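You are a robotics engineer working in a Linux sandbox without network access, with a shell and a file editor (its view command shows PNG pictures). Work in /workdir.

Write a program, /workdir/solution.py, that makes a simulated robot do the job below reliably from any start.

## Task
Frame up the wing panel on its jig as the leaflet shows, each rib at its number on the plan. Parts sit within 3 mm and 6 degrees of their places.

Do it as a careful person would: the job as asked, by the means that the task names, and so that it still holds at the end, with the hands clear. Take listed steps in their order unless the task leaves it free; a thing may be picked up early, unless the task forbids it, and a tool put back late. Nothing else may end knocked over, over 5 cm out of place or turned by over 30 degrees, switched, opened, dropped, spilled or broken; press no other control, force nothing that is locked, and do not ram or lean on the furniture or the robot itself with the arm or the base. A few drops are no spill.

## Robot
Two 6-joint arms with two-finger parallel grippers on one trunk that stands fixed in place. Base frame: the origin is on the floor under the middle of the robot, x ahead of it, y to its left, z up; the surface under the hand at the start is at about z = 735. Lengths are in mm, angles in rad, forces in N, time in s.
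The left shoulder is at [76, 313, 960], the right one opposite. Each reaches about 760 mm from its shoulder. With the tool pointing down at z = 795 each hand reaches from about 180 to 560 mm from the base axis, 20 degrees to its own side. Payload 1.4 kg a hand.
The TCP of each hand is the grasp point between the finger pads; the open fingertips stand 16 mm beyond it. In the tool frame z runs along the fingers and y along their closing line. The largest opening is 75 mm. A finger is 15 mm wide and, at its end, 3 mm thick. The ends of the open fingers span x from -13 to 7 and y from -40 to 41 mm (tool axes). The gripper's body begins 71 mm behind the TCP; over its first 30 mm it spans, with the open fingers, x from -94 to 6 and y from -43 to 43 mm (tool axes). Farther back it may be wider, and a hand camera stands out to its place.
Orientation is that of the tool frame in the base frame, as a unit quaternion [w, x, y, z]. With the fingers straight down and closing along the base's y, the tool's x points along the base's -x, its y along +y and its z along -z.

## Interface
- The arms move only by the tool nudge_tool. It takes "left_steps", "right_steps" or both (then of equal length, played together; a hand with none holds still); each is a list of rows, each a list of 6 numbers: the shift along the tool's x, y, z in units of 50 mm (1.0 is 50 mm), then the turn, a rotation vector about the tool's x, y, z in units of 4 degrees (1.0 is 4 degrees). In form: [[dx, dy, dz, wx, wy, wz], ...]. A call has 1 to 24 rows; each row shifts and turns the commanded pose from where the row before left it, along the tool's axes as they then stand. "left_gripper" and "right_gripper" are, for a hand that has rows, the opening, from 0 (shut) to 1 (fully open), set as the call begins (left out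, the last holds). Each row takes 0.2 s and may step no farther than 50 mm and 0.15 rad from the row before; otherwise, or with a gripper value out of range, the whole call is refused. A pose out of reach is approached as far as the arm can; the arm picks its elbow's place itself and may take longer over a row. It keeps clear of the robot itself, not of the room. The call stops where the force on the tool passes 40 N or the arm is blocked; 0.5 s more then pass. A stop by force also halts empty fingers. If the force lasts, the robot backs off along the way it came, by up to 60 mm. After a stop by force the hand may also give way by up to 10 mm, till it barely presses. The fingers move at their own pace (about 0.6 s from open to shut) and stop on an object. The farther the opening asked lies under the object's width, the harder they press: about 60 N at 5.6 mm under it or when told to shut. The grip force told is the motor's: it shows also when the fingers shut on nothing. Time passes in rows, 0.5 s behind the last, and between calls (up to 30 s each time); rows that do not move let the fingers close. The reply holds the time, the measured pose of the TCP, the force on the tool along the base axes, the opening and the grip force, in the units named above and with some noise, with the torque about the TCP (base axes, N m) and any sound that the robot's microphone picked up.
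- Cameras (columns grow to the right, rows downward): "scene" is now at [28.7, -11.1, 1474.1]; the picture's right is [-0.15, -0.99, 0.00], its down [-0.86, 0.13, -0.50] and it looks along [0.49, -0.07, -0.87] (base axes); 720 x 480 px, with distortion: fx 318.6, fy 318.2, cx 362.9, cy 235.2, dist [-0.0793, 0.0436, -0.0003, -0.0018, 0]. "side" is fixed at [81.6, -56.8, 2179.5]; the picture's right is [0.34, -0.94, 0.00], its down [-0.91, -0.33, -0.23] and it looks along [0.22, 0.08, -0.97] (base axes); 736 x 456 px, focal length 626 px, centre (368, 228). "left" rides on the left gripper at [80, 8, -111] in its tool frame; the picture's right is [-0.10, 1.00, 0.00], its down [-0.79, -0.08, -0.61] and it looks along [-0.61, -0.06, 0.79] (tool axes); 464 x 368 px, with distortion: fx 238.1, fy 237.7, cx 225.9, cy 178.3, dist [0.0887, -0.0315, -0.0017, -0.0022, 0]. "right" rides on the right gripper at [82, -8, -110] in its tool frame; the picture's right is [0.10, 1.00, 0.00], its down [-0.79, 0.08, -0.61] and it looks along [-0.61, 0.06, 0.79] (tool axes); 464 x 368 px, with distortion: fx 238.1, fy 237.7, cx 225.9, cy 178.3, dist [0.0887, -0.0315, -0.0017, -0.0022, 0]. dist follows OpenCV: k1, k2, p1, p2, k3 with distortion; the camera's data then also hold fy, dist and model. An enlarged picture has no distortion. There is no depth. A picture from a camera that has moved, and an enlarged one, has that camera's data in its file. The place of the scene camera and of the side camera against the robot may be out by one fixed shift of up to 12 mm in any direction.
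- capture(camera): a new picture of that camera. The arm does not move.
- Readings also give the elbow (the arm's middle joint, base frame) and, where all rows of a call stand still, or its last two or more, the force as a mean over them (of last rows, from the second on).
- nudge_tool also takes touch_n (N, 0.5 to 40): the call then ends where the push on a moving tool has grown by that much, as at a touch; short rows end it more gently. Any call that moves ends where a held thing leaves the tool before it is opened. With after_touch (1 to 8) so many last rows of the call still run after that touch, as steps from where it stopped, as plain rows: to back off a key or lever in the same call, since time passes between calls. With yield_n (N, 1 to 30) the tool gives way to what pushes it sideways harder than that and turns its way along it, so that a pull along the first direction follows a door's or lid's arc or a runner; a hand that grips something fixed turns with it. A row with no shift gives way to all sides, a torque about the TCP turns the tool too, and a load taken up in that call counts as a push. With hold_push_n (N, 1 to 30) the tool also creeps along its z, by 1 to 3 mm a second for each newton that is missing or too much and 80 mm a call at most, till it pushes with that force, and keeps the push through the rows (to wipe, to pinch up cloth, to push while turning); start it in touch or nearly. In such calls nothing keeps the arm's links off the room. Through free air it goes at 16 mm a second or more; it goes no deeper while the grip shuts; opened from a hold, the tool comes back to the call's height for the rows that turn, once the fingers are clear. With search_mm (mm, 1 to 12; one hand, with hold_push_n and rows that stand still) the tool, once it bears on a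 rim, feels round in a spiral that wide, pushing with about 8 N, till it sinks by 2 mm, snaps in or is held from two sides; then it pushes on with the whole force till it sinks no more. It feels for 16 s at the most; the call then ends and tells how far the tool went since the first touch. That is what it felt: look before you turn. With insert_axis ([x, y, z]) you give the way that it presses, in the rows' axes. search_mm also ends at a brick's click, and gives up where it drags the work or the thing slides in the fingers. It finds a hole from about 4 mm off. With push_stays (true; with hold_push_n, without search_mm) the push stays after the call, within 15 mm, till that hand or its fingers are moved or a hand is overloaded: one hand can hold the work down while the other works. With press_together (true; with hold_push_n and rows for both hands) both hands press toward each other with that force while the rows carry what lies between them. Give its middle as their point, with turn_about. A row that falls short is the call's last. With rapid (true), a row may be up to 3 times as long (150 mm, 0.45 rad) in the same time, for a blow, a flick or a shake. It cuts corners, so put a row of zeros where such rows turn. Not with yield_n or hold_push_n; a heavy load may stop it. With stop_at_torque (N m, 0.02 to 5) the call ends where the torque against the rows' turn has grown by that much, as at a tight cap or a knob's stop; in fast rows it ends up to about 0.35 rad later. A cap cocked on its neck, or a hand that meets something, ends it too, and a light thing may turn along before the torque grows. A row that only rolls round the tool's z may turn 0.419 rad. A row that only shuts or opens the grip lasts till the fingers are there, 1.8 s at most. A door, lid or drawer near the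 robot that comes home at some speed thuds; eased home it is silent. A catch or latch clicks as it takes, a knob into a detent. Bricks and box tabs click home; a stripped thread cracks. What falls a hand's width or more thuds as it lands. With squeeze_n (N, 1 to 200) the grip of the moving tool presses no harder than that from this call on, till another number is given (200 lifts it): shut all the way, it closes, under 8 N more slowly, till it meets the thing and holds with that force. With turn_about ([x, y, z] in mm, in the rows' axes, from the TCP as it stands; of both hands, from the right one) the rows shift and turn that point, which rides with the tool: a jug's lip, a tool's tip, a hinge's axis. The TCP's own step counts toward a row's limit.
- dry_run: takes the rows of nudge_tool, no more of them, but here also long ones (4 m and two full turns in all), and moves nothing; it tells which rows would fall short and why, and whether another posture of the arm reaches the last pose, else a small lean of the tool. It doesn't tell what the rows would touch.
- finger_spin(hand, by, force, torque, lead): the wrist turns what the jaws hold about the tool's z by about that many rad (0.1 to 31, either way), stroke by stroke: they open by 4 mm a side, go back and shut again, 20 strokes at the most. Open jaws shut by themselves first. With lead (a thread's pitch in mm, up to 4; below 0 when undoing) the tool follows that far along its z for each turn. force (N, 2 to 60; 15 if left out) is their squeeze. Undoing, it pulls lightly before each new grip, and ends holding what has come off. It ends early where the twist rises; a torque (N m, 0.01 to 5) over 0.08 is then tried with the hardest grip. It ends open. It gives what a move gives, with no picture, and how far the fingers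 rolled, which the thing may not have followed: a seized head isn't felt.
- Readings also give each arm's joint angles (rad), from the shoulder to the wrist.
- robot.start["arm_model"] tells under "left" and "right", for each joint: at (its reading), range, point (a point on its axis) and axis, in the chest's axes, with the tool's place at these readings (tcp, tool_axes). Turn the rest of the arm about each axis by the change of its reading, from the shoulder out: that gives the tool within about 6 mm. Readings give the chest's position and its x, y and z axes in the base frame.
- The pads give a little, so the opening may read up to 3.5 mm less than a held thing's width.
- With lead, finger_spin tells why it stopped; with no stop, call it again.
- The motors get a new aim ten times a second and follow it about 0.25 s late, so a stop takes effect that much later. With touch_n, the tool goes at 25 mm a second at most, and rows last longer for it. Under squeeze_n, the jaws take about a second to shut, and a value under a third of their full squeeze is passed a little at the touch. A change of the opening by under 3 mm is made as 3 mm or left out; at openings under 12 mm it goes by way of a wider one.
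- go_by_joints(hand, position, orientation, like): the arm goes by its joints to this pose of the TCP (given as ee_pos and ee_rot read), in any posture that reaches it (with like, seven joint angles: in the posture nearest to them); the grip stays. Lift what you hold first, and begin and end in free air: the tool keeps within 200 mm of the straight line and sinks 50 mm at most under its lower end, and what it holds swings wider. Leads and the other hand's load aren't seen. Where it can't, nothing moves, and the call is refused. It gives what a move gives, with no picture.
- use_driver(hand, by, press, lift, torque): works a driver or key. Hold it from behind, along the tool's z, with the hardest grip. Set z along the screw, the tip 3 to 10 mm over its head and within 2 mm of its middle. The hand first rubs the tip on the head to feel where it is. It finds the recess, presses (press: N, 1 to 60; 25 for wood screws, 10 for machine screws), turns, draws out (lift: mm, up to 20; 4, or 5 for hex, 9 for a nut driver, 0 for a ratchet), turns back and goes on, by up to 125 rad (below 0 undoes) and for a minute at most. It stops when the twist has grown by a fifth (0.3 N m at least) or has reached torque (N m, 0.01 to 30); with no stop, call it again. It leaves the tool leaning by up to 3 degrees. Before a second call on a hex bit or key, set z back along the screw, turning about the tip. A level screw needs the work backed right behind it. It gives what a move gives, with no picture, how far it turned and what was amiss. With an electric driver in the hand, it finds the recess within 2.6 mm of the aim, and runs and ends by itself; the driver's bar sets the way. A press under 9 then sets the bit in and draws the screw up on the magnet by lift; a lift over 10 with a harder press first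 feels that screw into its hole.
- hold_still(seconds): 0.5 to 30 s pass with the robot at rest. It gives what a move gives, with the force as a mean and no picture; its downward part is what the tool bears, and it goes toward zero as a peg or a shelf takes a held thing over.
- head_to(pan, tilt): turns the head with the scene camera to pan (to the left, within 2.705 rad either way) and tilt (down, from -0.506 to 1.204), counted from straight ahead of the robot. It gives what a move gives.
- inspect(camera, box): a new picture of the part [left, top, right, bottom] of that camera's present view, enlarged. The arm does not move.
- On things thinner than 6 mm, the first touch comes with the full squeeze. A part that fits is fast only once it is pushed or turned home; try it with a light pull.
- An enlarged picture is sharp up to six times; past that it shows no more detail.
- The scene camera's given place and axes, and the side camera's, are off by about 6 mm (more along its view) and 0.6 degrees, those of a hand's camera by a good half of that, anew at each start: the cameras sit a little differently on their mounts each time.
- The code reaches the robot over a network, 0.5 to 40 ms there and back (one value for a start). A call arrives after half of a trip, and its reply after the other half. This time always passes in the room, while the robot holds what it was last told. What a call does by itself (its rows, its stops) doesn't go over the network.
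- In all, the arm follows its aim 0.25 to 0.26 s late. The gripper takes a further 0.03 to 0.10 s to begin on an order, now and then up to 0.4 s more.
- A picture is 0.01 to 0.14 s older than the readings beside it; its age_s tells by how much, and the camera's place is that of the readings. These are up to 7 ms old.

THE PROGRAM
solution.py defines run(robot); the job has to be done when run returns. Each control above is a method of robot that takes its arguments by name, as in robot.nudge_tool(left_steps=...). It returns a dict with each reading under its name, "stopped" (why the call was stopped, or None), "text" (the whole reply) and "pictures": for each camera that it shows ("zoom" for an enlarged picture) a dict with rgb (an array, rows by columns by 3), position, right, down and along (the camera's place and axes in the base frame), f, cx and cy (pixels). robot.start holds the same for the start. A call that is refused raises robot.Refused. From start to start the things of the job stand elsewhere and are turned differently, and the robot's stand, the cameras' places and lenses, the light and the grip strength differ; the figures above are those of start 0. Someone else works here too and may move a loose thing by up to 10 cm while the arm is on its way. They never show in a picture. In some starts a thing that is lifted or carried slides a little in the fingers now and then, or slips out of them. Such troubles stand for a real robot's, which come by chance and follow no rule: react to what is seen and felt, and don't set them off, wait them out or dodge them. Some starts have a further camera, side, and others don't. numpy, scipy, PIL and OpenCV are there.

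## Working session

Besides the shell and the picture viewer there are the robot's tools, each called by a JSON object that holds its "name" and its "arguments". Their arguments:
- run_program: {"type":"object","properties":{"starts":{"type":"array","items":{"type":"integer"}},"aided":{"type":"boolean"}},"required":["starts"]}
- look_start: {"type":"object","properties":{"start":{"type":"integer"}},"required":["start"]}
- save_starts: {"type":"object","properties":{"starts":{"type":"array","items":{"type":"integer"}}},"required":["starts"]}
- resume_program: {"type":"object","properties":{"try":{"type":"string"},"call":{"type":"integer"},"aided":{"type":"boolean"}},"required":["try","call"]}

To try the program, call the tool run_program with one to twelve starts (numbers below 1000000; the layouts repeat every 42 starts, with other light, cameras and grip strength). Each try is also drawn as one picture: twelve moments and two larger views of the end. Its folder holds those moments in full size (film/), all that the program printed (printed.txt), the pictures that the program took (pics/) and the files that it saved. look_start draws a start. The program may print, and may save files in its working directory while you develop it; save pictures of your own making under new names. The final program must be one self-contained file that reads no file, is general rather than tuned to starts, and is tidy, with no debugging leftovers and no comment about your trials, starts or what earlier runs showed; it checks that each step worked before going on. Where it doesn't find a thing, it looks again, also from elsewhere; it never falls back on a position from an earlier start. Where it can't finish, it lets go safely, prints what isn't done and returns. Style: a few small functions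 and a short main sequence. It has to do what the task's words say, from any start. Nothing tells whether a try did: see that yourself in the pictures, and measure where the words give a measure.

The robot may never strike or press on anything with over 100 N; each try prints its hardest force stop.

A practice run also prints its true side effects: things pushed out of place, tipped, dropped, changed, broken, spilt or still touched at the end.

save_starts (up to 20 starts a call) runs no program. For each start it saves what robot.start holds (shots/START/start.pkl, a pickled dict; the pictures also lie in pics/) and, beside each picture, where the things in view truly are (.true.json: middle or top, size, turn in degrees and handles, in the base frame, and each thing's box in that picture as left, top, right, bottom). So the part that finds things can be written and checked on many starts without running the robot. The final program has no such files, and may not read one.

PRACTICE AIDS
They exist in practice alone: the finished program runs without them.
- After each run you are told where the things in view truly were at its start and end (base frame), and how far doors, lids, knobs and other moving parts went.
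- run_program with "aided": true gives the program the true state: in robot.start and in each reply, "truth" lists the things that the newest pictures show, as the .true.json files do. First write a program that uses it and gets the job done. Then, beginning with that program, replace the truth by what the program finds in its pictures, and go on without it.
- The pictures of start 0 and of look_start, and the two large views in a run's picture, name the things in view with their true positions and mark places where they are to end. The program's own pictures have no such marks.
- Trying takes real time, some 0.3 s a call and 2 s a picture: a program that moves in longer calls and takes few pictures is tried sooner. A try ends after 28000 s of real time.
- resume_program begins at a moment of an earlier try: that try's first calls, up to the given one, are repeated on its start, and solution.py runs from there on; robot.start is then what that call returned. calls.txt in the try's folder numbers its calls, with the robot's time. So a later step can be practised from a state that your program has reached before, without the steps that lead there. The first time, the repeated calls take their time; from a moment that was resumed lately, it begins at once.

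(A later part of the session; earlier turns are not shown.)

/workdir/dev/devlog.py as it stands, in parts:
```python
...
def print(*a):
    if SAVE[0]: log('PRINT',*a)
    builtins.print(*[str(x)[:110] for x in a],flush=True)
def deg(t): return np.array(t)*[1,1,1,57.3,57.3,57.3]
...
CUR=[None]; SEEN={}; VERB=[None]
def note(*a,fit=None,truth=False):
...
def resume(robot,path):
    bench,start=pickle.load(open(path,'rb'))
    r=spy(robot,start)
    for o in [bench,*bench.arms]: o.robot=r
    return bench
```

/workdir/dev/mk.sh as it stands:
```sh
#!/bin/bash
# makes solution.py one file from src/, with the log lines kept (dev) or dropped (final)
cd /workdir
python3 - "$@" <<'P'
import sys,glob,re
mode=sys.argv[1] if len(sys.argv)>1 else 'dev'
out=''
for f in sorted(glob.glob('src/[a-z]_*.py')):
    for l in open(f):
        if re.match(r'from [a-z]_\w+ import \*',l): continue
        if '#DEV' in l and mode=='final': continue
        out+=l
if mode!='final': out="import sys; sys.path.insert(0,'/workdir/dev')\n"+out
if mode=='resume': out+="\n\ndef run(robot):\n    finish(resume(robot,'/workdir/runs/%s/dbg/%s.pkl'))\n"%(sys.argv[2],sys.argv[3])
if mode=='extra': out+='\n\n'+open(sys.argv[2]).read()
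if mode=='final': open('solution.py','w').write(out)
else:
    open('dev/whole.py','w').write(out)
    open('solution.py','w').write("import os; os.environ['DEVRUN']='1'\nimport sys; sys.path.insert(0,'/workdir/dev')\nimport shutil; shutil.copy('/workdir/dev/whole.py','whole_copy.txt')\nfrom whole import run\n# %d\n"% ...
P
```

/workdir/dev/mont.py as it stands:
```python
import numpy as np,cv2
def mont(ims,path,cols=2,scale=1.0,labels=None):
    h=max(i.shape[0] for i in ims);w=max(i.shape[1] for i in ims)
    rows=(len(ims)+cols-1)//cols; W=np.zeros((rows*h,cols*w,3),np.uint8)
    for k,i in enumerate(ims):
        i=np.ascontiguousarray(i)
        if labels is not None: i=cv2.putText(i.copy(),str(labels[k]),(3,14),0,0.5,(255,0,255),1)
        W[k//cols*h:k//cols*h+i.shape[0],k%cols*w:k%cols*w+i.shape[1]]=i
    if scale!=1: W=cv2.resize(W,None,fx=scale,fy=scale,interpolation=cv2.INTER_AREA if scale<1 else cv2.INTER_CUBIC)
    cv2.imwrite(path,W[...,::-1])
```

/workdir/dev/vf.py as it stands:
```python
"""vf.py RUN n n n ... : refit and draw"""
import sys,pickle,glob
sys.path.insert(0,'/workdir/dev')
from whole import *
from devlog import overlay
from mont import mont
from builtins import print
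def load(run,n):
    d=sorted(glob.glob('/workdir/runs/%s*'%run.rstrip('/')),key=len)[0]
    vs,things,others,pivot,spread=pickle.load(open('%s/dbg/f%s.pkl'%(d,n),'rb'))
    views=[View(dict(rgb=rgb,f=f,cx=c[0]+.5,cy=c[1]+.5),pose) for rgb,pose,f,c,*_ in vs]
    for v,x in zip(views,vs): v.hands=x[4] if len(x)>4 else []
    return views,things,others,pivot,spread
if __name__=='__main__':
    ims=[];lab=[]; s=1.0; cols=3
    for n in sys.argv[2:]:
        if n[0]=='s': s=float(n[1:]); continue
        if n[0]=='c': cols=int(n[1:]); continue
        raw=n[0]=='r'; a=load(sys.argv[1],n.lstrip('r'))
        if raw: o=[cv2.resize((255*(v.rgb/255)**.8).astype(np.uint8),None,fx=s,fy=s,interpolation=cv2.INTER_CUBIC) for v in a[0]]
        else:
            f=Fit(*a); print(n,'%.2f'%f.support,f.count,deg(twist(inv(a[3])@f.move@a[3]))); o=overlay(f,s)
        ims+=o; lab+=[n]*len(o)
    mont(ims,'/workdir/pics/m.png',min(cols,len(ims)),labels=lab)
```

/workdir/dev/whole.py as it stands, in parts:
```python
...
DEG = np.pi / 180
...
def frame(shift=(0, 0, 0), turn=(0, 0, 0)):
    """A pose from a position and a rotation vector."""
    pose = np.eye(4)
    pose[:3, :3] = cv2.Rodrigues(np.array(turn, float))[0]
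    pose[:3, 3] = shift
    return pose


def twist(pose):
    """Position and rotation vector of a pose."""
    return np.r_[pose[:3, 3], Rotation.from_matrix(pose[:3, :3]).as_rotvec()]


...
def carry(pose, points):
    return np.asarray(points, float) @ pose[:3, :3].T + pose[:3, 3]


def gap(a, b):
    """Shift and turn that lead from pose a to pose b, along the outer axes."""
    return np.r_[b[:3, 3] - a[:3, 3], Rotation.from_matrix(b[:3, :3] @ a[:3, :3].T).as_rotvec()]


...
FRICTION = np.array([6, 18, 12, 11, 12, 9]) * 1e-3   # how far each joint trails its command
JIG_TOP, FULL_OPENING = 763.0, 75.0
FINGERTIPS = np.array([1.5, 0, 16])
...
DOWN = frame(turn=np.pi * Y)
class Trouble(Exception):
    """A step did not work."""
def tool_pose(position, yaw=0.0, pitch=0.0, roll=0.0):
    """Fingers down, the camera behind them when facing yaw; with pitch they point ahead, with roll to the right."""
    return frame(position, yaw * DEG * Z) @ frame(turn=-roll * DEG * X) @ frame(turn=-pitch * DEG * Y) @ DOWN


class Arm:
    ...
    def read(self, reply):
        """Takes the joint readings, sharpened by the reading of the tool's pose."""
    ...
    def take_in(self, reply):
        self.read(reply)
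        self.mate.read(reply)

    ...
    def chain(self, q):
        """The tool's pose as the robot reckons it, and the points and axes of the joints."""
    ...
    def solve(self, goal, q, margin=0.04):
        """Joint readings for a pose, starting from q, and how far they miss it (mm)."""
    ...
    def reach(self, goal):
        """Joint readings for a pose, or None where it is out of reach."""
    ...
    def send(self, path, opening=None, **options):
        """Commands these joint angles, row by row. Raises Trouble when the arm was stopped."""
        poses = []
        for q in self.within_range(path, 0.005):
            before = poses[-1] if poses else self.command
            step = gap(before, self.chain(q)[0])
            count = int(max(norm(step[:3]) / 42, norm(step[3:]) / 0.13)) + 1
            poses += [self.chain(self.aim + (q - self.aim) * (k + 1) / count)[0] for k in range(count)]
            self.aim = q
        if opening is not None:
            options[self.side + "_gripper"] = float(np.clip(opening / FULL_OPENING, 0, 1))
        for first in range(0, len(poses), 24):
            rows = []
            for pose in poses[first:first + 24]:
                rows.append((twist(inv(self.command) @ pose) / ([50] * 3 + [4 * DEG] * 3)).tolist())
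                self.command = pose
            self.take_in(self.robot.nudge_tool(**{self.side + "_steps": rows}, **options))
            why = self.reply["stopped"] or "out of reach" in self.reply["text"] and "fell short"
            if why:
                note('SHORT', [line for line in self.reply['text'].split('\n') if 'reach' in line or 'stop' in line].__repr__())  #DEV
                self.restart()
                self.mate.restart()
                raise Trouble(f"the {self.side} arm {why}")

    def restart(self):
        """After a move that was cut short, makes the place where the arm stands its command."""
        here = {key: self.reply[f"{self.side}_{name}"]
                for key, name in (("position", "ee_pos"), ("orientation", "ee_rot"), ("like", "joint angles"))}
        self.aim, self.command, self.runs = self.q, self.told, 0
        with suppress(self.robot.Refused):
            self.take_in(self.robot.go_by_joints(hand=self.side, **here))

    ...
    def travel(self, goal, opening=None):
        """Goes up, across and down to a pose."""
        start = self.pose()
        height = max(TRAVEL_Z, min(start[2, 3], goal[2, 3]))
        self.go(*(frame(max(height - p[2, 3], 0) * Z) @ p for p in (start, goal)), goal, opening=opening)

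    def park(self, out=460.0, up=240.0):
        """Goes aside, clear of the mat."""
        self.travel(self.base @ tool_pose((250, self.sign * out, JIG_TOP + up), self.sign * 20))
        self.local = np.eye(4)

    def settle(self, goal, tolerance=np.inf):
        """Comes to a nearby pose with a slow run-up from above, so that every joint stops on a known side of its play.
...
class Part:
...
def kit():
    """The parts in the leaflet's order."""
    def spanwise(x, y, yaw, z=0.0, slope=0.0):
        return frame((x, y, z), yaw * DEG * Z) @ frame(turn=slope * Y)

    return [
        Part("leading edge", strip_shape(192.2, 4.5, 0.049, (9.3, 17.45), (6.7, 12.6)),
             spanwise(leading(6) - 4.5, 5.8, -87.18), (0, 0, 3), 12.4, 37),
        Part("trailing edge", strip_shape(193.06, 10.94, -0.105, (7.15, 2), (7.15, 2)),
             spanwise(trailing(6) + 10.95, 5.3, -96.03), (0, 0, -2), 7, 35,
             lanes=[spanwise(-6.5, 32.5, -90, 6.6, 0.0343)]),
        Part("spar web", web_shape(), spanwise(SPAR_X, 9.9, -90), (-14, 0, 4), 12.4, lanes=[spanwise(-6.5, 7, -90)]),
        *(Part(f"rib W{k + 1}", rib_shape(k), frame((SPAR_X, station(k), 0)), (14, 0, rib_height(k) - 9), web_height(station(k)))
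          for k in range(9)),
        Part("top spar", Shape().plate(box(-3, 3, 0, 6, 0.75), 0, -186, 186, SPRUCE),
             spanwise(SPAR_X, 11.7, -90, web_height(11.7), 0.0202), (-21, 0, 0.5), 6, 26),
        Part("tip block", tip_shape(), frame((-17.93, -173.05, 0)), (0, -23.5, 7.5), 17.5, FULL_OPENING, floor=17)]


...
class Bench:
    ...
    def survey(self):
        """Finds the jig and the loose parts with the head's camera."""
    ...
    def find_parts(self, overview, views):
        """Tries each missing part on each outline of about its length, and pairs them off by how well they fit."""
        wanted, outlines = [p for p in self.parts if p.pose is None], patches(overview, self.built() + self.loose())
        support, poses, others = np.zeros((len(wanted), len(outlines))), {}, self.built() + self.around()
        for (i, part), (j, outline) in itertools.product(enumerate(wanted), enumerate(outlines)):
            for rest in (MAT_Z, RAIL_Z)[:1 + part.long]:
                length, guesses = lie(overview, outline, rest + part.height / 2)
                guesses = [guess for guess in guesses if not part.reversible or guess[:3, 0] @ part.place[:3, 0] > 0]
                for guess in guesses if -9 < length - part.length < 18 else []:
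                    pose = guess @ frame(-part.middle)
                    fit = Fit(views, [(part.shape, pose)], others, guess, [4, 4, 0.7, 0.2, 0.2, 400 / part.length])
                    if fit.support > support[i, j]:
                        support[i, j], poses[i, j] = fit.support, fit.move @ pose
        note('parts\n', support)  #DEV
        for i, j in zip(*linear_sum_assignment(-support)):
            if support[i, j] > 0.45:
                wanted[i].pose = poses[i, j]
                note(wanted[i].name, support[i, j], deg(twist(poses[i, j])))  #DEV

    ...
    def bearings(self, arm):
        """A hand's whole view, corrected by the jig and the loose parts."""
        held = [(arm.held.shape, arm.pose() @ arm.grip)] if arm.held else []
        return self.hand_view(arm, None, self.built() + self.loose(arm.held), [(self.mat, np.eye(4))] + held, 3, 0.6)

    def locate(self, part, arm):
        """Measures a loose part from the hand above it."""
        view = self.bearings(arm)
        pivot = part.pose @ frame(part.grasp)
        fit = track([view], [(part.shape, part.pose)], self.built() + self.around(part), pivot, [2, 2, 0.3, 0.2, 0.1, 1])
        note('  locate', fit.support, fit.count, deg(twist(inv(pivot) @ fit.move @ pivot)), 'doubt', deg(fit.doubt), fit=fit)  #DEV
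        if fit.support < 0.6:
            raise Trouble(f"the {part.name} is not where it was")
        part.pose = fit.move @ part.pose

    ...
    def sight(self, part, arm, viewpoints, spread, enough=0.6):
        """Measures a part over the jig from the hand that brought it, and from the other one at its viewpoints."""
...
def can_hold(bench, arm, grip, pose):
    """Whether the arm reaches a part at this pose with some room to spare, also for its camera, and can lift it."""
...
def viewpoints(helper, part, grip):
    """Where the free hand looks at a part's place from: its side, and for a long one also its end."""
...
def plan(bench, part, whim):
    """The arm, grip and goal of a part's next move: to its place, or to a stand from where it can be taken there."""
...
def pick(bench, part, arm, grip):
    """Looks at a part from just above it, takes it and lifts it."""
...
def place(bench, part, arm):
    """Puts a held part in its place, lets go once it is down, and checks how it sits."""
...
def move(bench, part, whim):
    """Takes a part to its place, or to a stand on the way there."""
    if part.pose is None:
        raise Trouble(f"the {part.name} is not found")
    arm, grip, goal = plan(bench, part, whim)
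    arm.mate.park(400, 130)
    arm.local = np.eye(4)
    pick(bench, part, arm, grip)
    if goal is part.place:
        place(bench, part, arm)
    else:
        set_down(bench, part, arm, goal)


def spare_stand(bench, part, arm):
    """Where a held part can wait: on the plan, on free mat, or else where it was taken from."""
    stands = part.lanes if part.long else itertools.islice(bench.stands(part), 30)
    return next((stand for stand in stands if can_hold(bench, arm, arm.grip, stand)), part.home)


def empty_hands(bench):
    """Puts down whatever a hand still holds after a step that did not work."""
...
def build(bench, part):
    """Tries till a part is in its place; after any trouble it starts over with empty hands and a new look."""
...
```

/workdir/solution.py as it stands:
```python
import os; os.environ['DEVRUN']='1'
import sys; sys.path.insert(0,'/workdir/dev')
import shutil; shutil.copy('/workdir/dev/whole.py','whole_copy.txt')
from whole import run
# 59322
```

{"name": "resume_program", "arguments": {"try": "038_start29", "call": 58, "aided": true}}

```text
start 29: the program ran to its end; ended at 208 s after 31 calls; force stops 0; side effects: wp jig is still touched; wp leading is still touched; picture: runs/039_start29/film.png
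truly, at the start (base frame, mm): wing jig middle [493.0, 30.0, 761.0], turned -90.0 degrees; leading edge strip middle [680.0, 36.0, 767.0], turned -93.0 degrees; trailing edge strip middle [634.0, 36.0, 762.0], turned -84.0 degrees; slotted spar web middle [359.0, 40.0, 756.0], turned -90.0 degrees; numbered rib middle [461.0, -315.0, 759.0], turned -180.0 degrees; numbered rib middle [461.0, 382.0, 759.0], turned 180.0 degrees; numbered rib middle [573.0, -312.0, 758.0], turned 180.0 degrees; numbered rib middle [573.0, 384.0, 758.0], turned 180.0 degrees; numbered rib middle [405.0, -310.0, 758.0], turned -180.0 degrees; numbered rib middle [405.0, 387.0, 757.0], turned -180.0 degrees; numbered rib middle [517.0, -307.0, 757.0], turned 180.0 degrees; numbered rib middle [517.0, 389.0, 756.0], turned 180.0 degrees; numbered rib middle [629.0, 390.0, 756.0], turned 180.0 degrees; top spar middle [327.0, 30.0, 762.0], turned -90.0 degrees; wing tip block middle [636.0, -284.0, 753.0], turned -4.0 degrees; racing drone middle [458.0, 831.0, 963.0], turned -2.0 degrees
truly, at the end (base frame, mm): wing jig middle [493.0, 30.0, 761.0], turned -90.0 degrees; leading edge strip middle [413.0, 35.0, 774.0], turned -90.0 degrees; trailing edge strip middle [634.0, 36.0, 762.0], turned -84.0 degrees; slotted spar web middle [359.0, 40.0, 756.0], turned -90.0 degrees; numbered rib middle [461.0, -315.0, 759.0], turned -180.0 degrees; numbered rib middle [461.0, 382.0, 759.0], turned -180.0 degrees; numbered rib middle [573.0, -312.0, 758.0], turned -180.0 degrees; numbered rib middle [573.0, 384.0, 758.0], turned -180.0 degrees; numbered rib middle [405.0, -310.0, 758.0], turned -180.0 degrees; numbered rib middle [405.0, 387.0, 757.0], turned -180.0 degrees; numbered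 rib middle [517.0, -307.0, 757.0], turned -180.0 degrees; numbered rib middle [517.0, 389.0, 756.0], turned -180.0 degrees; numbered rib middle [629.0, 390.0, 756.0], turned -180.0 degrees; top spar middle [327.0, 30.0, 762.0], turned -90.0 degrees; wing tip block middle [636.0, -284.0, 753.0], turned -4.0 degrees; green project board middle [505.0, 30.0, 747.0], turned -90.0 degrees
```

```bash
cd /workdir; cut -c1-230 runs/039_start29/log.txt | grep -v register | head -70
```

```text
plan leading edge 145.94 left [-95.4   -6.87  13.63  26.57 -24.53  -5.89] [-80.     5.8    0.     0.     0.   -87.19] 
      settle 1 2.71 [-3.23  0.68 -1.09  0.31  0.64  0.  ] 
  locate 0.84 114 [ 0.22  0.3  -0.    0.08 -0.01  0.23] doubt [1.77 0.17 0.29 0.2  0.09 0.07] [f2]
      settle 1 2.17 [ 2.05  0.31  1.46 -0.26 -0.51 -0.05] 
      settle 2 0.46 [-0.49  0.11 -0.34 -0.12 -0.09  0.02] 
        TRUTH leading edge strip [677.  36. 768. -93.  29.] change [-3.  0.  1.  0. 29.]
  closed 8.10 51.00 [-0.2  -1.28 -0.44 -0.48  0.19 -0.11] 
        TRUTH leading edge strip [672.  37. 774. -92.  27.] change [-5.  1.  6.  1. -2.]
        TRUTH leading edge strip [409.  35. 801. -90.   1.] change [-263.   -2.   27.    2.  -26.]
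      q [ 0.39  0.52  1.88  0.56  1.19 -1.05] aim-q [  1.07  14.65   7.13  -9.58 -15.26   5.94] ahead [  5.9   26.43   1.2  -11.25  10.62   9.32] [0.1 1.1 3.6] ["left joints allow a turn about the tool's z of: [0.873, -3.316]"] 
        TRUTH leading edge strip [410.  33. 800. -91.   1.] change [ 1. -2. -1. -1.  0.]
      q [ 0.39  0.52  1.89  0.54  1.19 -1.05] aim-q [ 2.07 19.56  6.71 -5.46 13.85  8.02] ahead [  6.  18.  12. -11.  12.   9.] [ 0.7 -0.4  3.2] ["left joints allow a turn about the tool's z of: [0.873, -3.316]"] 
        TRUTH leading edge strip [412.  36. 801. -90.   1.] change [2. 3. 1. 1. 0.]
      q [ 0.39  0.52  1.89  0.55  1.19 -1.06] aim-q [ 6.14 20.84  5.06 -6.11 15.94 10.84] ahead [ 2.86 19.25  7.77 -6.57 13.48  8.22] [1.2 0.7 3.4] ["left joints allow a turn about the tool's z of: [0.873, -3.316]"] 
      settle 2 1.01 [-0.13  1.02  0.03 -0.11  0.02  0.02] 
  sight leading edge 0.76 205 moved [ 0.33  0.15  1.65  1.33 -0.07 -0.37] doubt [0.1  0.04 0.24 0.3  0.06 0.01] [f6]
  at [-0.14  0.73 29.69 -0.05 -1.35 -0.26] 
        TRUTH leading edge strip [412.  37. 786. -90.   1.] change [  1.   1. -13.   0.   0.]
      q [ 0.38  0.57  1.88  0.54  1.18 -1.06] aim-q [  8.12  20.     6.63 -12.87  17.16  14.54] ahead [ 4.17 19.89  6.68 -6.38 14.47  9.27] [-0.6  0.6  2.9] ["left joints allow a turn about the tool's z of: [0.873, -3.316]"] 
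        TRUTH leading edge strip [415.  37. 787. -90.   0.] change [ 3.  0.  1.  0. -1.]
      q [ 0.38  0.57  1.87  0.53  1.18 -1.05] aim-q [  9.53  19.06  11.81 -10.35  15.97  11.19] ahead [ 5.22 19.92  6.67 -8.11 15.19 10.67] [1.  0.7 3.5] ["left joints allow a turn about the tool's z of: [0.873, -3.316]"] 
        TRUTH leading edge strip [413.  36. 788. -90.   0.] change [-2. -1.  1.  0.  0.]
      q [ 0.38  0.56  1.88  0.53  1.18 -1.05] aim-q [ 7.61 24.92  6.03 -9.68 15.74 11.85] ahead [ 6.3  19.7   7.95 -8.67 15.38 10.8 ] [0.6 1.1 3.1] ["left joints allow a turn about the tool's z of: [0.873, -3.316]"] 
        TRUTH leading edge strip [412.  37. 786. -90.   0.] change [-1.  1. -2.  0.  0.]
      q [ 0.38  0.57  1.88  0.54  1.19 -1.05] aim-q [  8.02  21.85   8.44 -15.92  11.97  10.51] ahead [ 6.63 21.01  7.47 -8.93 15.47 11.06] [-0.6  1.   2.7] ["left joints allow a turn about the tool's z of: [0.873, -3.316]"] 
        TRUTH leading edge strip [411.  35. 785. -90.   1.] change [-1. -2. -1.  0.  1.]
      q [ 0.39  0.57  1.87  0.54  1.19 -1.05] aim-q [  3.1   18.88  10.25 -17.34  10.65  10.8 ] ahead [  6.98  21.22   7.72 -10.67  14.6   10.93] [-0.9  1.8  2.3] ["left joints allow a turn about the tool's z of: [0.873, -3.316]"]
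        TRUTH leading edge strip [413.  36. 788. -90.   0.] change [ 2.  1.  3.  0. -1.]
      q [ 0.38  0.56  1.88  0.53  1.18 -1.05] aim-q [  7.04  28.49   4.4  -11.9   12.61  11.78] ahead [  6.01  20.63   8.35 -12.34  13.61  10.89] [1.7 0.7 3.3] ["left joints allow a turn about the tool's z of: [0.873, -3.316]"] 
      q [ 0.38  0.56  1.87  0.54  1.18 -1.05] aim-q [  6.39  26.22   9.89 -15.58  15.03  11.47] ahead [  6.27  22.6    7.36 -12.23  13.36  11.12] [0.5 0.6 4.1] ["left joints allow a turn about the tool's z of: [0.873, -3.316]"] 
      q [ 0.38  0.57  1.87  0.54  1.18 -1.05] aim-q [  5.82  24.55  11.51 -17.03  14.7   11.17] ahead [  6.3   23.5    7.99 -13.07  13.78  11.21] [0.8 0.3 3.2] ["left joints allow a turn about the tool's z of: [0.873, -3.316]"] 
      settle 8 0.78 [ 0.41 -0.53  1.12 -0.06 -0.01 -0.04] 
        TRUTH leading edge strip [413.  35. 774. -90.   0.] change [  0.   0. -13.   0.   0.]
      q [ 0.39  0.59  1.89  0.5   1.19 -1.04] aim-q [  0.72  27.5   16.28 -26.1    5.67   4.95] ahead [  6.18  23.77   8.87 -14.06  14.01  11.2 ] [0.9 1.5 4.5] ["left joints allow a turn about the tool's z of: [0.873, -3.316]"] 
      lower [-0.3  -0.48  1.68  0.5   0.03  0.12] [0.9 1.5 4.5] 
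  sight leading edge 0.82 219 moved [ 0.49 -0.12 -0.27  0.2  -0.07  0.01] doubt [0.09 0.04 0.21 0.34 0.05 0.01] [f10]
  at [ 0.08 -0.61  3.05  0.41 -0.16  0.13] 
  down off 0.64 1.56 rest 3.24 
time: 207.8
left_ee_pos: [405.3, 130.1, 779.5]
left_ee_rot: [0.137, 0.655, 0.728, -0.152]
left_contact_force: [1.3, 1.6, 5.3]
left_mean force: [0.59, 1.55, 5.56]
left_wrist_torque: [-0.03, 0.07, -0.11]
left_width: 8.1
left_finger_force: 51.0
left_joint angles: [0.389, 0.595, 0.0, 1.885, 0.497, 1.19, -1.044]
left_elbow: [215.0, 236.1, 1179.0]
right_ee_pos: [420.8, -161.2, 832.9]
right_ee_rot: [-0.163, 0.693, -0.684, -0.16]
right_contact_force: [-1.6, 1.0, 3.1]
right_mean force: [-1.1, 0.27, 2.76]
right_wrist_torque: [-0.1, 0.08, -0.07]
right_width: 75.0
right_finger_force: 0.0
right_joint angles: [0.283, 0.482, 0.0, 1.822, 0.698, 1.131, -1.271]
right_elbow: [197.0, -260.0, 1194.1]
right joints allow a turn about the tool's z of: [3.491, -0.698]
chest position: [0.1, -0.0, 960.0]
chest axes: [[1.0, 0.0, 0.0001], [0.0, 1.0, 0.0], [-0.0001, 0.0, 1.0]]
head pan, tilt: [0.002, 1.052] 
```

```bash
cd /workdir/dev; cat > t26.py <<'E'
from vf import *
for run,ns in (('038_start29',(18,19,20,22,23,24,26,27,28,30,31,32)),('039_start29',(3,4,5,7,8,9))):
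    for n in ns:
        a=pickle.load(open('../runs/%s/dbg/f%d.pkl'%(run,n),'rb'))
        hands=a[0][0][4]
        pts=[carry(p,s.edges[:,:3]) for s,p in hands]
        from scipy.spatial.distance import cdist
        print(run,n,[deg(twist(p@DOWN)).round(0) for s,p in hands],cdist(*pts).min().round(0))
E
python3 t26.py; sed -n '60,135p' ../runs/038_start29/calls.txt | awk '{printf "%s:%s:%s ",$1,$2,substr($4,1,3)}'
```

```text
038_start29 18 [array([-85., 101.,  44., -20., -20., -86.]), array([-239., -429.,  125.,    1.,    1.,  -20.])] 413.0
038_start29 19 [array([-86., 101.,  44., -19., -20., -86.]), array([ -73., -194.,   68.,   20.,  -19.,   89.])] 174.0
038_start29 20 [array([-86., 101.,  44., -19., -20., -86.]), array([-111., -164.,   67.,    3.,  -24.,   15.])] 122.0
038_start29 22 [array([-85., 102.,  24., -19., -20., -85.]), array([-114., -164.,   63.,    3.,  -24.,   15.])] 125.0
038_start29 23 [array([-85., 102.,  24., -19., -20., -85.]), array([-114., -164.,   63.,    3.,  -24.,   15.])] 125.0
038_start29 24 [array([-85., 102.,  23., -19., -20., -85.]), array([ -69., -195.,   69.,   20.,  -19.,   88.])] 179.0
038_start29 26 [array([-85., 103.,  32., -20., -20., -85.]), array([ -70., -195.,   69.,   19.,  -19.,   89.])] 178.0
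038_start29 27 [array([-85., 103.,  32., -20., -20., -85.]), array([ -70., -195.,   69.,   19.,  -19.,   89.])] 178.0
038_start29 28 [array([-86., 103.,  31., -21., -20., -85.]), array([-110., -166.,   69.,    3.,  -24.,   15.])] 130.0
038_start29 30 [array([-84., 104.,  32., -21., -21., -86.]), array([-113., -168.,   62.,    2.,  -24.,   15.])] 131.0
038_start29 31 [array([-84., 104.,  32., -21., -21., -86.]), array([-113., -168.,   62.,    2.,  -24.,   15.])] 131.0
038_start29 32 [array([-85., 104.,  32., -21., -21., -86.]), array([ -72., -195.,   71.,   20.,  -19.,   88.])] 183.0
039_start29 3 [array([-85., 102.,  43., -19., -20., -86.]), array([-239., -429.,  125.,    1.,    1.,  -19.])] 414.0
039_start29 4 [array([-85., 102.,  43., -19., -20., -86.]), array([ -72., -195.,   69.,   20.,  -20.,   88.])] 175.0
039_start29 5 [array([-86., 102.,  43., -19., -20., -86.]), array([-111., -166.,   66.,    3.,  -24.,   15.])] 125.0
039_start29 7 [array([-85., 101.,  18., -20., -19., -85.]), array([-112., -166.,   64.,    3.,  -24.,   15.])] 128.0
039_start29 8 [array([-85., 101.,  18., -20., -19., -85.]), array([-112., -166.,   64.,    3.,  -24.,   15.])] 128.0
039_start29 9 [array([-85., 101.,  18., -20., -19., -85.]), array([ -73., -194.,   70.,   20.,  -19.,   88.])] 177.0
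60:140.7:nud 61:141.6:nud 62:144.8:nud 63:144.8:ins 64:148.3:nud 65:151.4:nud 66:154.5:nud 67:157.4:nud 68:159.0:nud 69:161.1:nud 70:164.9:nud 71:167.9:nud 72:170.8:nud 73:170.8:ins 74:176.0:nud 75:176.0:ins 76:180.3:nud 77:180.3:ins 78:184.5:nud 79:187.4:nud 80:190.5:nud 81:193.4:nud 82:196.4:nud 83:199.3:nud 84:202.2:nud 85:205.1:nud 86:208.0:nud 87:210.9:nud 88:213.9:nud 89:216.8:nud 90:219.7:nud 91:222.6:nud 92:225.5:nud 93:228.4:nud 94:230.2:nud 95:230.2:ins 96:230.4:ins 97:234.7:nud 98:234.7:ins 99:237.4:nud 100:240.3:nud 101:240.3:ins 102:240.7:ins 103:245.0:nud 104:245.0:ins 105:248.6:nud 106:251.5:nud 107:254.4:nud 108:257.3:nud 109:260.2:nud 110:263.2:nud 111:266.2:nud 112:269.1:nud 113:272.0:nud 114:274.9:nud 115:277.8:nud 116:280.7:nud 117:283.6:nud 118:286.6:nud 119:289.5:nud 120:292.4:nud 121:294.1:nud 122:297.1:nud 123:300.0:nud 124:302.9:nud 125:305.8:nud 126:308.9:nud 127:311.9:nud 128:314.8:nud 129:317.7:nud 130:320.6:nud 131:323.5:nud 132:326.7:nud 133:329.6:nud 134:332.5:nud 135:335.4:nud 
```

```bash
cd /workdir/runs/038_start29; ls -la . | head -20; cat pics/077_zoom.json 2>/dev/null | head -c 600; echo; diff <(head -62 calls.txt) <(head -62 ../035_start29/calls.txt) | head -5; grep -c . calls.txt; head -3 ../039_start29/calls.txt
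```

```text
total 1676
drwxr-xr-x  5 agent agent    4096 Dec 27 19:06 .
drwxr-xr-x 90 agent agent    4096 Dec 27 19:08 ..
-rw-r--r--  1 agent agent    4677 Jan  1  1970 calls.txt
drwxr-xr-x  2 agent agent    4096 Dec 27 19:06 dbg
drwxr-xr-x  2 agent agent    4096 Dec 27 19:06 film
-rw-r--r--  1 agent agent 1600427 Jan  1  1970 film.png
-rw-r--r--  1 agent agent    8159 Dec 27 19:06 log.txt
drwxr-xr-x  2 agent agent    4096 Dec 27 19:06 pics
-rw-r--r--  1 agent agent     863 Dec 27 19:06 printed.txt
-rw-r--r--  1 agent agent     181 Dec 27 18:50 solution.py
-rw-r--r--  1 agent agent   68166 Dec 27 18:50 whole_copy.txt

1c1
< 1 1.8 s head_to
---
> 1 1.9 s head_to
3,62c3,62
216
1 1.8 s head_to
2 4.0 s nudge_tool
3 6.1 s nudge_tool
```

```bash
cd /workdir; cat > dev/x3.py <<'E'
def run(robot):
    import devlog
    bench=resume(robot,'/workdir/runs/038_start29/dbg/leading_edge.pkl')
    devlog.CUR[0]='leading edge strip'
    part=bench.parts[0]
    arm, grip, goal = plan(bench, part, 0)
    arm.mate.park(400, 130)
    arm.local = np.eye(4)
    pick(bench, part, arm, grip)
    posts = viewpoints(arm.mate, part, arm.grip)
    def above(height): return frame(height * Z) @ part.place @ inv(arm.grip)
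    arm.travel(above(31)); arm.settle(above(27),2.5)
    bench.sight(part, arm, posts, [3, 1, 3, 6, 2, 1], 1)
    for k in range(70):
        arm.settle(above(15))
        note('   ',k,'aim-q',((arm.aim-arm.q)*1000).round(0),'ahead',(arm.ahead*1000).round(0))
E
dev/mk.sh extra dev/x3.py
```

```text
(no output)
```

{"name": "resume_program", "arguments": {"try": "038_start29", "call": 58, "aided": true}}

```text
start 29: the program ran to its end; ended at 391 s after 90 calls; force stops 0; side effects: wp leading is still touched; wp leading does not stay where it was left; picture: runs/040_start29/film.png
truly, at the start (base frame, mm): wing jig middle [493.0, 30.0, 761.0], turned -90.0 degrees; leading edge strip middle [680.0, 36.0, 767.0], turned -93.0 degrees; trailing edge strip middle [634.0, 36.0, 762.0], turned -84.0 degrees; slotted spar web middle [359.0, 40.0, 756.0], turned -90.0 degrees; numbered rib middle [461.0, -315.0, 759.0], turned -180.0 degrees; numbered rib middle [461.0, 382.0, 759.0], turned 180.0 degrees; numbered rib middle [573.0, -312.0, 758.0], turned 180.0 degrees; numbered rib middle [573.0, 384.0, 758.0], turned 180.0 degrees; numbered rib middle [405.0, -310.0, 758.0], turned -180.0 degrees; numbered rib middle [405.0, 387.0, 757.0], turned -180.0 degrees; numbered rib middle [517.0, -307.0, 757.0], turned 180.0 degrees; numbered rib middle [517.0, 389.0, 756.0], turned 180.0 degrees; numbered rib middle [629.0, 390.0, 756.0], turned 180.0 degrees; top spar middle [327.0, 30.0, 762.0], turned -90.0 degrees; wing tip block middle [636.0, -284.0, 753.0], turned -4.0 degrees; racing drone middle [458.0, 831.0, 963.0], turned -2.0 degrees
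truly, at the end (base frame, mm): wing jig middle [493.0, 30.0, 761.0], turned -90.0 degrees; leading edge strip middle [406.0, 41.0, 789.0], turned -92.0 degrees; trailing edge strip middle [634.0, 36.0, 762.0], turned -84.0 degrees; slotted spar web middle [359.0, 40.0, 756.0], turned -90.0 degrees; numbered rib middle [461.0, -315.0, 759.0], turned 180.0 degrees; numbered rib middle [461.0, 382.0, 759.0], turned 180.0 degrees; numbered rib middle [573.0, -312.0, 758.0], turned 180.0 degrees; numbered rib middle [573.0, 384.0, 758.0], turned 180.0 degrees; numbered rib middle [405.0, -310.0, 758.0], turned 180.0 degrees; numbered rib middle [405.0, 387.0, 757.0], turned 180.0 degrees; numbered rib middle [517.0, -307.0, 757.0], turned 180.0 degrees; numbered rib middle [517.0, 389.0, 756.0], turned 180.0 degrees; numbered rib middle [629.0, 390.0, 756.0], turned 180.0 degrees; top spar middle [327.0, 30.0, 762.0], turned -90.0 degrees; wing tip block middle [636.0, -284.0, 753.0], turned -4.0 degrees; green project board middle [505.0, 30.0, 747.0], turned -90.0 degrees
```

```bash
cd /workdir; grep -B1 "aim-q" runs/040_start29/log.txt | paste - - | awk 'NR%3==1' | cut -c1-200
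```

```text
      settle 1 1.87 [-0.29  1.38 -0.43  0.36  0.05 -0.14] 	    0 aim-q [  4.  20.   6. -11.   9.  14.] ahead [ 4. 21.  5. -7. 13. 10.] 
      settle 1 1.90 [-0.78  1.42 -0.12  0.22  0.26 -0.07] 	    3 aim-q [  5.  19.   9. -17.  11.  14.] ahead [  4.  20.   8. -11.  12.  12.] 
      settle 1 1.00 [-0.06 -0.59  2.37  0.24  0.02  0.01] 	    6 aim-q [  1.  24.  13. -19.   9.   8.] ahead [  3.  21.   9. -12.  13.  11.] 
      settle 1 0.78 [ 0.36 -0.38  1.37  0.34  0.03 -0.03] 	    9 aim-q [  0.  22.  16. -21.   8.  11.] ahead [  2.  22.  11. -14.  12.  12.] 
      settle 1 1.32 [ 0.65  0.76  1.78  0.25 -0.06 -0.08] 	    12 aim-q [  2.  24.  17. -25.   8.  16.] ahead [  2.  22.  13. -18.  11.  14.] 
      settle 1 2.37 [-0.27  2.28  0.71  0.24  0.16  0.02] 	    15 aim-q [  7.  24.  15. -29.   8.  22.] ahead [  4.  22.  14. -22.  10.  19.] 
      settle 1 1.91 [ 0.04  1.89 -0.7  -0.16 -0.02 -0.09] 	    18 aim-q [ 11.  23.   9. -21.  13.  28.] ahead [  6.  23.  13. -22.  10.  23.] 
      settle 1 1.98 [-0.3   1.88  0.47  0.26 -0.3   0.06] 	    21 aim-q [ 10.  31.   4. -21.   4.  27.] ahead [  9.  26.  10. -24.   9.  26.] 
      settle 1 3.22 [-1.12  0.58  0.81 -0.13 -0.07 -0.41] 	    24 aim-q [ 10.  32.   5. -29.  12.  36.] ahead [  9.  28.   9. -28.   9.  27.] 
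      settle 1 2.10 [-0.29  1.17  1.01 -0.17 -0.37 -0.3 ] 	    27 aim-q [ 13.  38.  -1. -24.  11.  36.] ahead [ 11.  32.   6. -28.   9.  27.] 
      settle 1 3.97 [-1.07  2.23  0.24  0.37 -0.16 -0.44] 	    30 aim-q [ 15.  37.   2. -35.   2.  38.] ahead [ 14.  33.   6. -33.   6.  27.] 
      settle 1 4.82 [-0.35  0.51 -0.32  0.2  -0.17 -0.89] 	    33 aim-q [ 15.  35.   6. -38.   4.  44.] ahead [ 15.  35.   6. -33.   5.  27.] 
      settle 1 4.67 [-0.4   1.26  1.59  0.36 -0.12 -0.83] 	    36 aim-q [ 16.  40.  11. -47.   1.  44.] ahead [ 15.  37.   8. -33.   4.  27.] 
      settle 1 5.36 [-0.57  1.64  1.5   0.13 -0.2  -0.92] 	    39 aim-q [ 19.  44.   6. -43.   3.  47.] ahead [ 17.  40.   7. -33.   3.  27.] 
      settle 1 7.17 [-1.59  2.11 -0.66  0.44  0.28 -1.03] 	    42 aim-q [ 19.  39.  10. -49.  -1.  49.] ahead [ 18.  40.   8. -33.  -0.  27.] 
      settle 1 10.52 [-2.28  1.65  0.53  0.41  0.09 -1.61] 	    45 aim-q [ 18.  46.   7. -52.  -2.  58.] ahead [ 18.  44.   6. -33.  -1.  27.] 
      settle 1 9.53 [-2.06  3.68 -0.16  0.46  0.07 -1.34] 	    48 aim-q [ 23.  49.   3. -49.  -4.  58.] ahead [ 18.  46.   5. -33.  -3.  27.] 
      settle 1 11.25 [-3.1   2.1  -0.16  0.15  0.24 -1.58] 	    51 aim-q [ 20.  51.   2. -50.  -0.  59.] ahead [ 18.  49.   4. -33.  -3.  27.] 
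      settle 1 12.44 [-3.16  3.6   1.39  0.23  0.06 -1.75] 	    54 aim-q [ 23.  59.  -2. -53.  -1.  66.] ahead [ 18.  52.   3. -33.  -3.  27.] 
      settle 1 12.07 [-2.99  3.81  0.44  0.52  0.19 -1.68] 	    57 aim-q [ 22.  57.   2. -56.  -6.  64.] ahead [ 18.  53.   4. -33.  -5.  27.] 
      settle 1 12.92 [-3.37  4.36  1.62  0.54  0.22 -1.75] 	    60 aim-q [ 23.  62.   0. -60.  -6.  66.] ahead [ 18.  54.   2. -33.  -5.  27.] 
      settle 1 13.25 [-2.96  3.95  1.77  0.31  0.28 -1.93] 	    63 aim-q [ 24.  60.   4. -63.  -2.  70.] ahead [ 18.  54.   4. -33.  -5.  27.] 
      settle 1 15.29 [-4.35  3.54  2.81  0.34  0.13 -2.1 ] 	    66 aim-q [ 21.  67.  -4. -61.  -5.  71.] ahead [ 18.  54.   1. -33.  -6.  27.] 
      settle 1 14.66 [-3.63  4.77  4.37  0.47 -0.17 -2.05] 	    69 aim-q [ 23.  73.  -7. -62. -11.  73.] ahead [ 18.  54.  -0. -33.  -9.  27.] 
```

```bash
cd /workdir; cat > dev/x3.py <<'E'
def run(robot):
    import devlog
    bench=resume(robot,'/workdir/runs/038_start29/dbg/leading_edge.pkl')
    arm=bench.arms[0]
    goal=frame((-85,102,60),np.array([-19,-20,-86])*DEG)@DOWN
    arm.travel(goal)
    q=arm.solve(goal,arm.q)[0]
    descent, way = arm.solve(frame(-2 * Z) @ goal, q)[0] - q, np.ones(6)
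    way[1:4] = np.sign(descent + 1e-9)[1:4]
    stroke = way * np.maximum(1.6 * FRICTION, 8 * way * descent)
    run_up = np.array([stroke + 2 * way * FRICTION] * 2 + [stroke * left for left in np.r_[np.linspace(1, 0, 9), 0]])
    U=np.array([50]*3+[4*DEG]*3)
    def raw(path,dec=None):
        rows=[]
        for p in path:
            r=twist(inv(arm.command)@arm.chain(p)[0])/U
            if dec: r=r.round(dec)
            arm.command=arm.command@frame((r*U)[:3],(r*U)[3:]); rows.append(r.tolist())
        arm.aim=path[-1]; arm.take_in(arm.robot.nudge_tool(left_steps=rows)); return rows
    def measure():
        e=[]
        for k in range(3): arm.send(q-run_up); e.append(arm.aim-arm.q)
        return np.mean(e,0)*1000
    note(np.array(raw(q-run_up)).round(4).tolist())
    big=run_up[0]
    for name,path,dec in (('base',np.r_[run_up,run_up],None),('r3',np.r_[run_up,run_up],3),('r2',np.r_[run_up,run_up],2),('big',np.array([big,big*0]*2),None),('small',np.array([stroke*l for l in np.r_[1:9,7:-1:-1]/8]),None)):
        arm.restart(); a=measure()
        for k in range(15): raw(q-path,dec)
        note(name,measure()-a)
E
dev/mk.sh extra dev/x3.py
```

```text
(no output)
```

{"name": "resume_program", "arguments": {"try": "038_start29", "call": 58, "aided": true}}

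```text
start 29: the program ran to its end; ended at 545 s after 112 calls; force stops 0; side effects: none; picture: runs/041_start29/film.png
truly, at the start (base frame, mm): wing jig middle [493.0, 30.0, 761.0], turned -90.0 degrees; leading edge strip middle [680.0, 36.0, 767.0], turned -93.0 degrees; trailing edge strip middle [634.0, 36.0, 762.0], turned -84.0 degrees; slotted spar web middle [359.0, 40.0, 756.0], turned -90.0 degrees; numbered rib middle [461.0, -315.0, 759.0], turned -180.0 degrees; numbered rib middle [461.0, 382.0, 759.0], turned 180.0 degrees; numbered rib middle [573.0, -312.0, 758.0], turned 180.0 degrees; numbered rib middle [573.0, 384.0, 758.0], turned 180.0 degrees; numbered rib middle [405.0, -310.0, 758.0], turned -180.0 degrees; numbered rib middle [405.0, 387.0, 757.0], turned -180.0 degrees; numbered rib middle [517.0, -307.0, 757.0], turned 180.0 degrees; numbered rib middle [517.0, 389.0, 756.0], turned 180.0 degrees; numbered rib middle [629.0, 390.0, 756.0], turned 180.0 degrees; top spar middle [327.0, 30.0, 762.0], turned -90.0 degrees; wing tip block middle [636.0, -284.0, 753.0], turned -4.0 degrees; racing drone middle [458.0, 831.0, 963.0], turned -2.0 degrees
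truly, at the end (base frame, mm): wing jig middle [493.0, 30.0, 761.0], turned -90.0 degrees; leading edge strip middle [680.0, 36.0, 767.0], turned -93.0 degrees; trailing edge strip middle [634.0, 36.0, 762.0], turned -84.0 degrees; slotted spar web middle [359.0, 40.0, 756.0], turned -90.0 degrees; numbered rib middle [461.0, -315.0, 759.0], turned -180.0 degrees; numbered rib middle [461.0, 382.0, 759.0], turned 180.0 degrees; numbered rib middle [573.0, -312.0, 758.0], turned 180.0 degrees; numbered rib middle [573.0, 384.0, 758.0], turned 180.0 degrees; numbered rib middle [405.0, -310.0, 758.0], turned -180.0 degrees; numbered rib middle [405.0, 387.0, 757.0], turned -180.0 degrees; numbered rib middle [517.0, -307.0, 757.0], turned 180.0 degrees; numbered rib middle [517.0, 389.0, 756.0], turned 180.0 degrees; numbered rib middle [629.0, 390.0, 756.0], turned 180.0 degrees; top spar middle [327.0, 30.0, 762.0], turned -90.0 degrees; wing tip block middle [636.0, -284.0, 753.0], turned -4.0 degrees; green project board middle [505.0, 30.0, 747.0], turned -90.0 degrees
```

```bash
cd /workdir; cat runs/041_start29/log.txt | cut -c1-900
```

```text
[[-0.37  0.24 -0.83 -0.62 -0.75  0.31]
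 [-0.    0.   -0.   -0.    0.   -0.  ]
 [ 0.22 -0.16  0.32  0.36  0.54 -0.32]
 [ 0.02  0.    0.04 -0.01  0.03 -0.01]
 [ 0.02  0.    0.04 -0.01  0.03 -0.01]
 [ 0.02 -0.    0.04 -0.01  0.03 -0.01]
 [ 0.02 -0.    0.04 -0.01  0.03 -0.01]
 [ 0.02 -0.    0.04 -0.01  0.03 -0.01]
 [ 0.02 -0.    0.04 -0.01  0.03 -0.01]
 [ 0.02 -0.    0.04 -0.01  0.03 -0.01]
 [ 0.02 -0.    0.04 -0.01  0.03 -0.01]
 [-0.    0.   -0.   -0.    0.    0.  ]] 
base [13.68  7.33 -0.11 -3.51  8.67 12.16] 
r3 [ -8.32  25.04 -32.07  14.01  -1.11 -12.42] 
r2 [ 3.1   2.49 -2.3   2.72  2.77  3.71] 
big [ 4.35 -5.8   9.48 -3.68 -0.59  4.78] 
small [-0.67  2.46 -2.76  2.11  2.34 -1.4 ] 
```

```bash
cd /workdir; cat > dev/x3.py <<'E'
def run(robot):
    import devlog
    bench=resume(robot,'/workdir/runs/038_start29/dbg/leading_edge.pkl')
    arm=bench.arms[0]
    goal=frame((-85,102,120),np.array([-19,-20,-86])*DEG)@DOWN
    arm.travel(goal)
    U=np.array([50]*3+[4*DEG]*3)
    def call(rows): arm.take_in(arm.robot.nudge_tool(left_steps=np.array(rows).tolist()))
    def measure():
        out=[]
        for s in (1,-1):
            w=s*np.array([.3,.3,.3,.8,.8,.8])
            call([w,0*w,0*w,-w/2,-w/2,0*w,0*w]); out.append(arm.told)
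        return out[0]@frame(*(twist(inv(out[0])@out[1])/2).reshape(2,3))
    for v in ([.0008,.0012,.004,.0008,.004,.009],[-.0004,-.0026,-.007,-.002,-.012,-.006],[.0003,.0007,.0032,.0003,.0017,.0032]):
        a=measure()
        for k in range(10): call([v]*24)
        note(np.array(v)*1000,'->',twist(inv(a)@measure())/U/240*1000)
E
dev/mk.sh extra dev/x3.py
```

```text
(no output)
```

{"name": "resume_program", "arguments": {"try": "038_start29", "call": 58, "aided": true}}

```text
start 29: the program ran to its end; ended at 318 s after 43 calls; force stops 0; side effects: none; picture: runs/042_start29/film.png
truly, at the start (base frame, mm): wing jig middle [493.0, 30.0, 761.0], turned -90.0 degrees; leading edge strip middle [680.0, 36.0, 767.0], turned -93.0 degrees; trailing edge strip middle [634.0, 36.0, 762.0], turned -84.0 degrees; slotted spar web middle [359.0, 40.0, 756.0], turned -90.0 degrees; numbered rib middle [461.0, -315.0, 759.0], turned -180.0 degrees; numbered rib middle [461.0, 382.0, 759.0], turned 180.0 degrees; numbered rib middle [573.0, -312.0, 758.0], turned 180.0 degrees; numbered rib middle [573.0, 384.0, 758.0], turned 180.0 degrees; numbered rib middle [405.0, -310.0, 758.0], turned -180.0 degrees; numbered rib middle [405.0, 387.0, 757.0], turned -180.0 degrees; numbered rib middle [517.0, -307.0, 757.0], turned 180.0 degrees; numbered rib middle [517.0, 389.0, 756.0], turned 180.0 degrees; numbered rib middle [629.0, 390.0, 756.0], turned 180.0 degrees; top spar middle [327.0, 30.0, 762.0], turned -90.0 degrees; wing tip block middle [636.0, -284.0, 753.0], turned -4.0 degrees; racing drone middle [458.0, 831.0, 963.0], turned -2.0 degrees
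truly, at the end (base frame, mm): wing jig middle [493.0, 30.0, 761.0], turned -90.0 degrees; leading edge strip middle [680.0, 36.0, 767.0], turned -93.0 degrees; trailing edge strip middle [634.0, 36.0, 762.0], turned -84.0 degrees; slotted spar web middle [359.0, 40.0, 756.0], turned -90.0 degrees; numbered rib middle [461.0, -315.0, 759.0], turned -180.0 degrees; numbered rib middle [461.0, 382.0, 759.0], turned 180.0 degrees; numbered rib middle [573.0, -312.0, 758.0], turned 180.0 degrees; numbered rib middle [573.0, 384.0, 758.0], turned 180.0 degrees; numbered rib middle [405.0, -310.0, 758.0], turned -180.0 degrees; numbered rib middle [405.0, 387.0, 757.0], turned -180.0 degrees; numbered rib middle [517.0, -307.0, 757.0], turned 180.0 degrees; numbered rib middle [517.0, 389.0, 756.0], turned 180.0 degrees; numbered rib middle [629.0, 390.0, 756.0], turned 180.0 degrees; top spar middle [327.0, 30.0, 762.0], turned -90.0 degrees; wing tip block middle [636.0, -284.0, 753.0], turned -4.0 degrees; green project board middle [505.0, 30.0, 747.0], turned -90.0 degrees
```

```bash
cd /workdir; cat runs/042_start29/log.txt | cut -c1-900
```

```text
[0.8 1.2 4.  0.8 4.  9. ] -> [-0.15  1.98  3.99  0.03  4.64 10.12] 
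[ -0.4  -2.6  -7.   -2.  -12.   -6. ] -> [  0.82  -2.38  -7.96  -2.42 -12.68  -5.09] 
[0.3 0.7 3.2 0.3 1.7 3.2] -> [ 0.19 -0.12  3.93 -0.08  2.76  2.46] 
```

```bash
cd /workdir; python3 - <<'E'
p='src/d_arm.py'; s=open(p).read()
s=s.replace('''                rows.append((twist(inv(self.command) @ pose) / ([50] * 3 + [4 * DEG] * 3)).tolist())
                self.command = pose
''','''                row = np.round(twist(inv(self.command) @ pose) / ROW_GRAIN) * ROW_GRAIN
                rows.append((row / ROW_UNIT).tolist())
                self.command = self.command @ frame(row[:3], row[3:])
''')
s=s.replace('''JIG_TOP, FULL_OPENING''','''ROW_UNIT = np.repeat((50, 4 * DEG), 3)
ROW_GRAIN = np.repeat((0.1, 0.01 * DEG), 3)          # the robot rounds each row to this
JIG_TOP, FULL_OPENING''',1)
open(p,'w').write(s)

p='src/e_bench.py'; s=open(p).read()
s=s.replace("(0, 0, 3), 12.4, 37),","(0, 0, 3), 12.4, 37, lanes=[spanwise(-15, 0, -90)]),")
s=s.replace('''    def locate(self, part, arm):''','''    def sweep(self, part):
        """Looks over the mat with the hands' cameras for a part that the head does not see."""
        for arm in self.arms:
            for x, y in ((-90, 320), (60, 320), (60, 40), (-90, 40)):
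                goal = tool_pose((x, arm.sign * y, 150), pitch=25)
                if part.pose is None and arm.reach(goal) is not None:
                    arm.travel(goal, opening=FULL_OPENING)
                    with suppress(Trouble):
                        view = self.bearings(arm)
                        self.find_parts(view, [view])
            arm.park()
        if part.pose is None:
            raise Trouble(f"the {part.name} is not found")

    def locate(self, part, arm):''')
s=s.replace("if support[i, j] > 0.45:","if support[i, j] > 0.6:")
open(p,'w').write(s)

p='src/f_job.py'; s=open(p).read()
s=s.replace('''    if part.pose is None:
        raise Trouble(f"the {part.name} is not found")
''','''    if part.pose is None:
        bench.sweep(part)
''')
s=s.replace('''    """Where a held part can wait: on the plan, on free mat, or else where it was taken from."""
    stands = part.lanes if part.long else itertools.islice(bench.stands(part), 30)
    return next((stand for stand in stands if can_hold(bench, arm, arm.grip, stand)), part.home)
''','''    """Where a held part can wait: on the plan, on free mat, where it was taken from, or else on its place."""
    stands = part.lanes if part.long else itertools.islice(bench.stands(part), 30)
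    return next((stand for stand in (*stands, part.home) if can_hold(bench, arm, arm.grip, stand)), part.place)
''')
open(p,'w').write(s)
E
cat > dev/x3.py <<'E'
def run(robot):
    import devlog
    bench=resume(robot,'/workdir/runs/038_start29/dbg/leading_edge.pkl')
    K=kit()
    for p,k in zip(bench.parts,K): p.lanes=k.lanes
    old=[p.pose for p in bench.parts]
    for p in bench.parts[::2]+bench.parts[13:]: p.pose=None
    for k in (0,2,12,13):
        with suppress(Trouble): 
            if bench.parts[k].pose is None: bench.sweep(bench.parts[k])
    for p,o in zip(bench.parts,old):
        note(p.name,None if p.pose is None else deg(gap(o,p.pose)))
        p.pose=o
    part=bench.parts[0]; devlog.CUR[0]='leading edge strip'
    arm, grip, goal = plan(bench, part, 0)
    arm.mate.park(400, 130)
    arm.local = np.eye(4)
    pick(bench, part, arm, grip)
    posts = viewpoints(arm.mate, part, arm.grip)
    def above(height): return frame(height * Z) @ part.place @ inv(arm.grip)
    arm.travel(above(31)); arm.settle(above(27),2.5)
    for k in range(24):
        arm.settle(above(18))
        if k%4==0: note('   ',k,'aim-q',((arm.aim-arm.q)*1000).round(0),'ahead',(arm.ahead*1000).round(0))
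    empty_hands(bench); bench.survey()
    build(bench,part)
E
dev/mk.sh extra dev/x3.py; python3 dev/lint.py dev/whole.py
```

```text
undefined set()
unused {'_', 'run', '__init__'}
unknown attrs set()
unread attrs {'resid', 'run', '__init__'}
```

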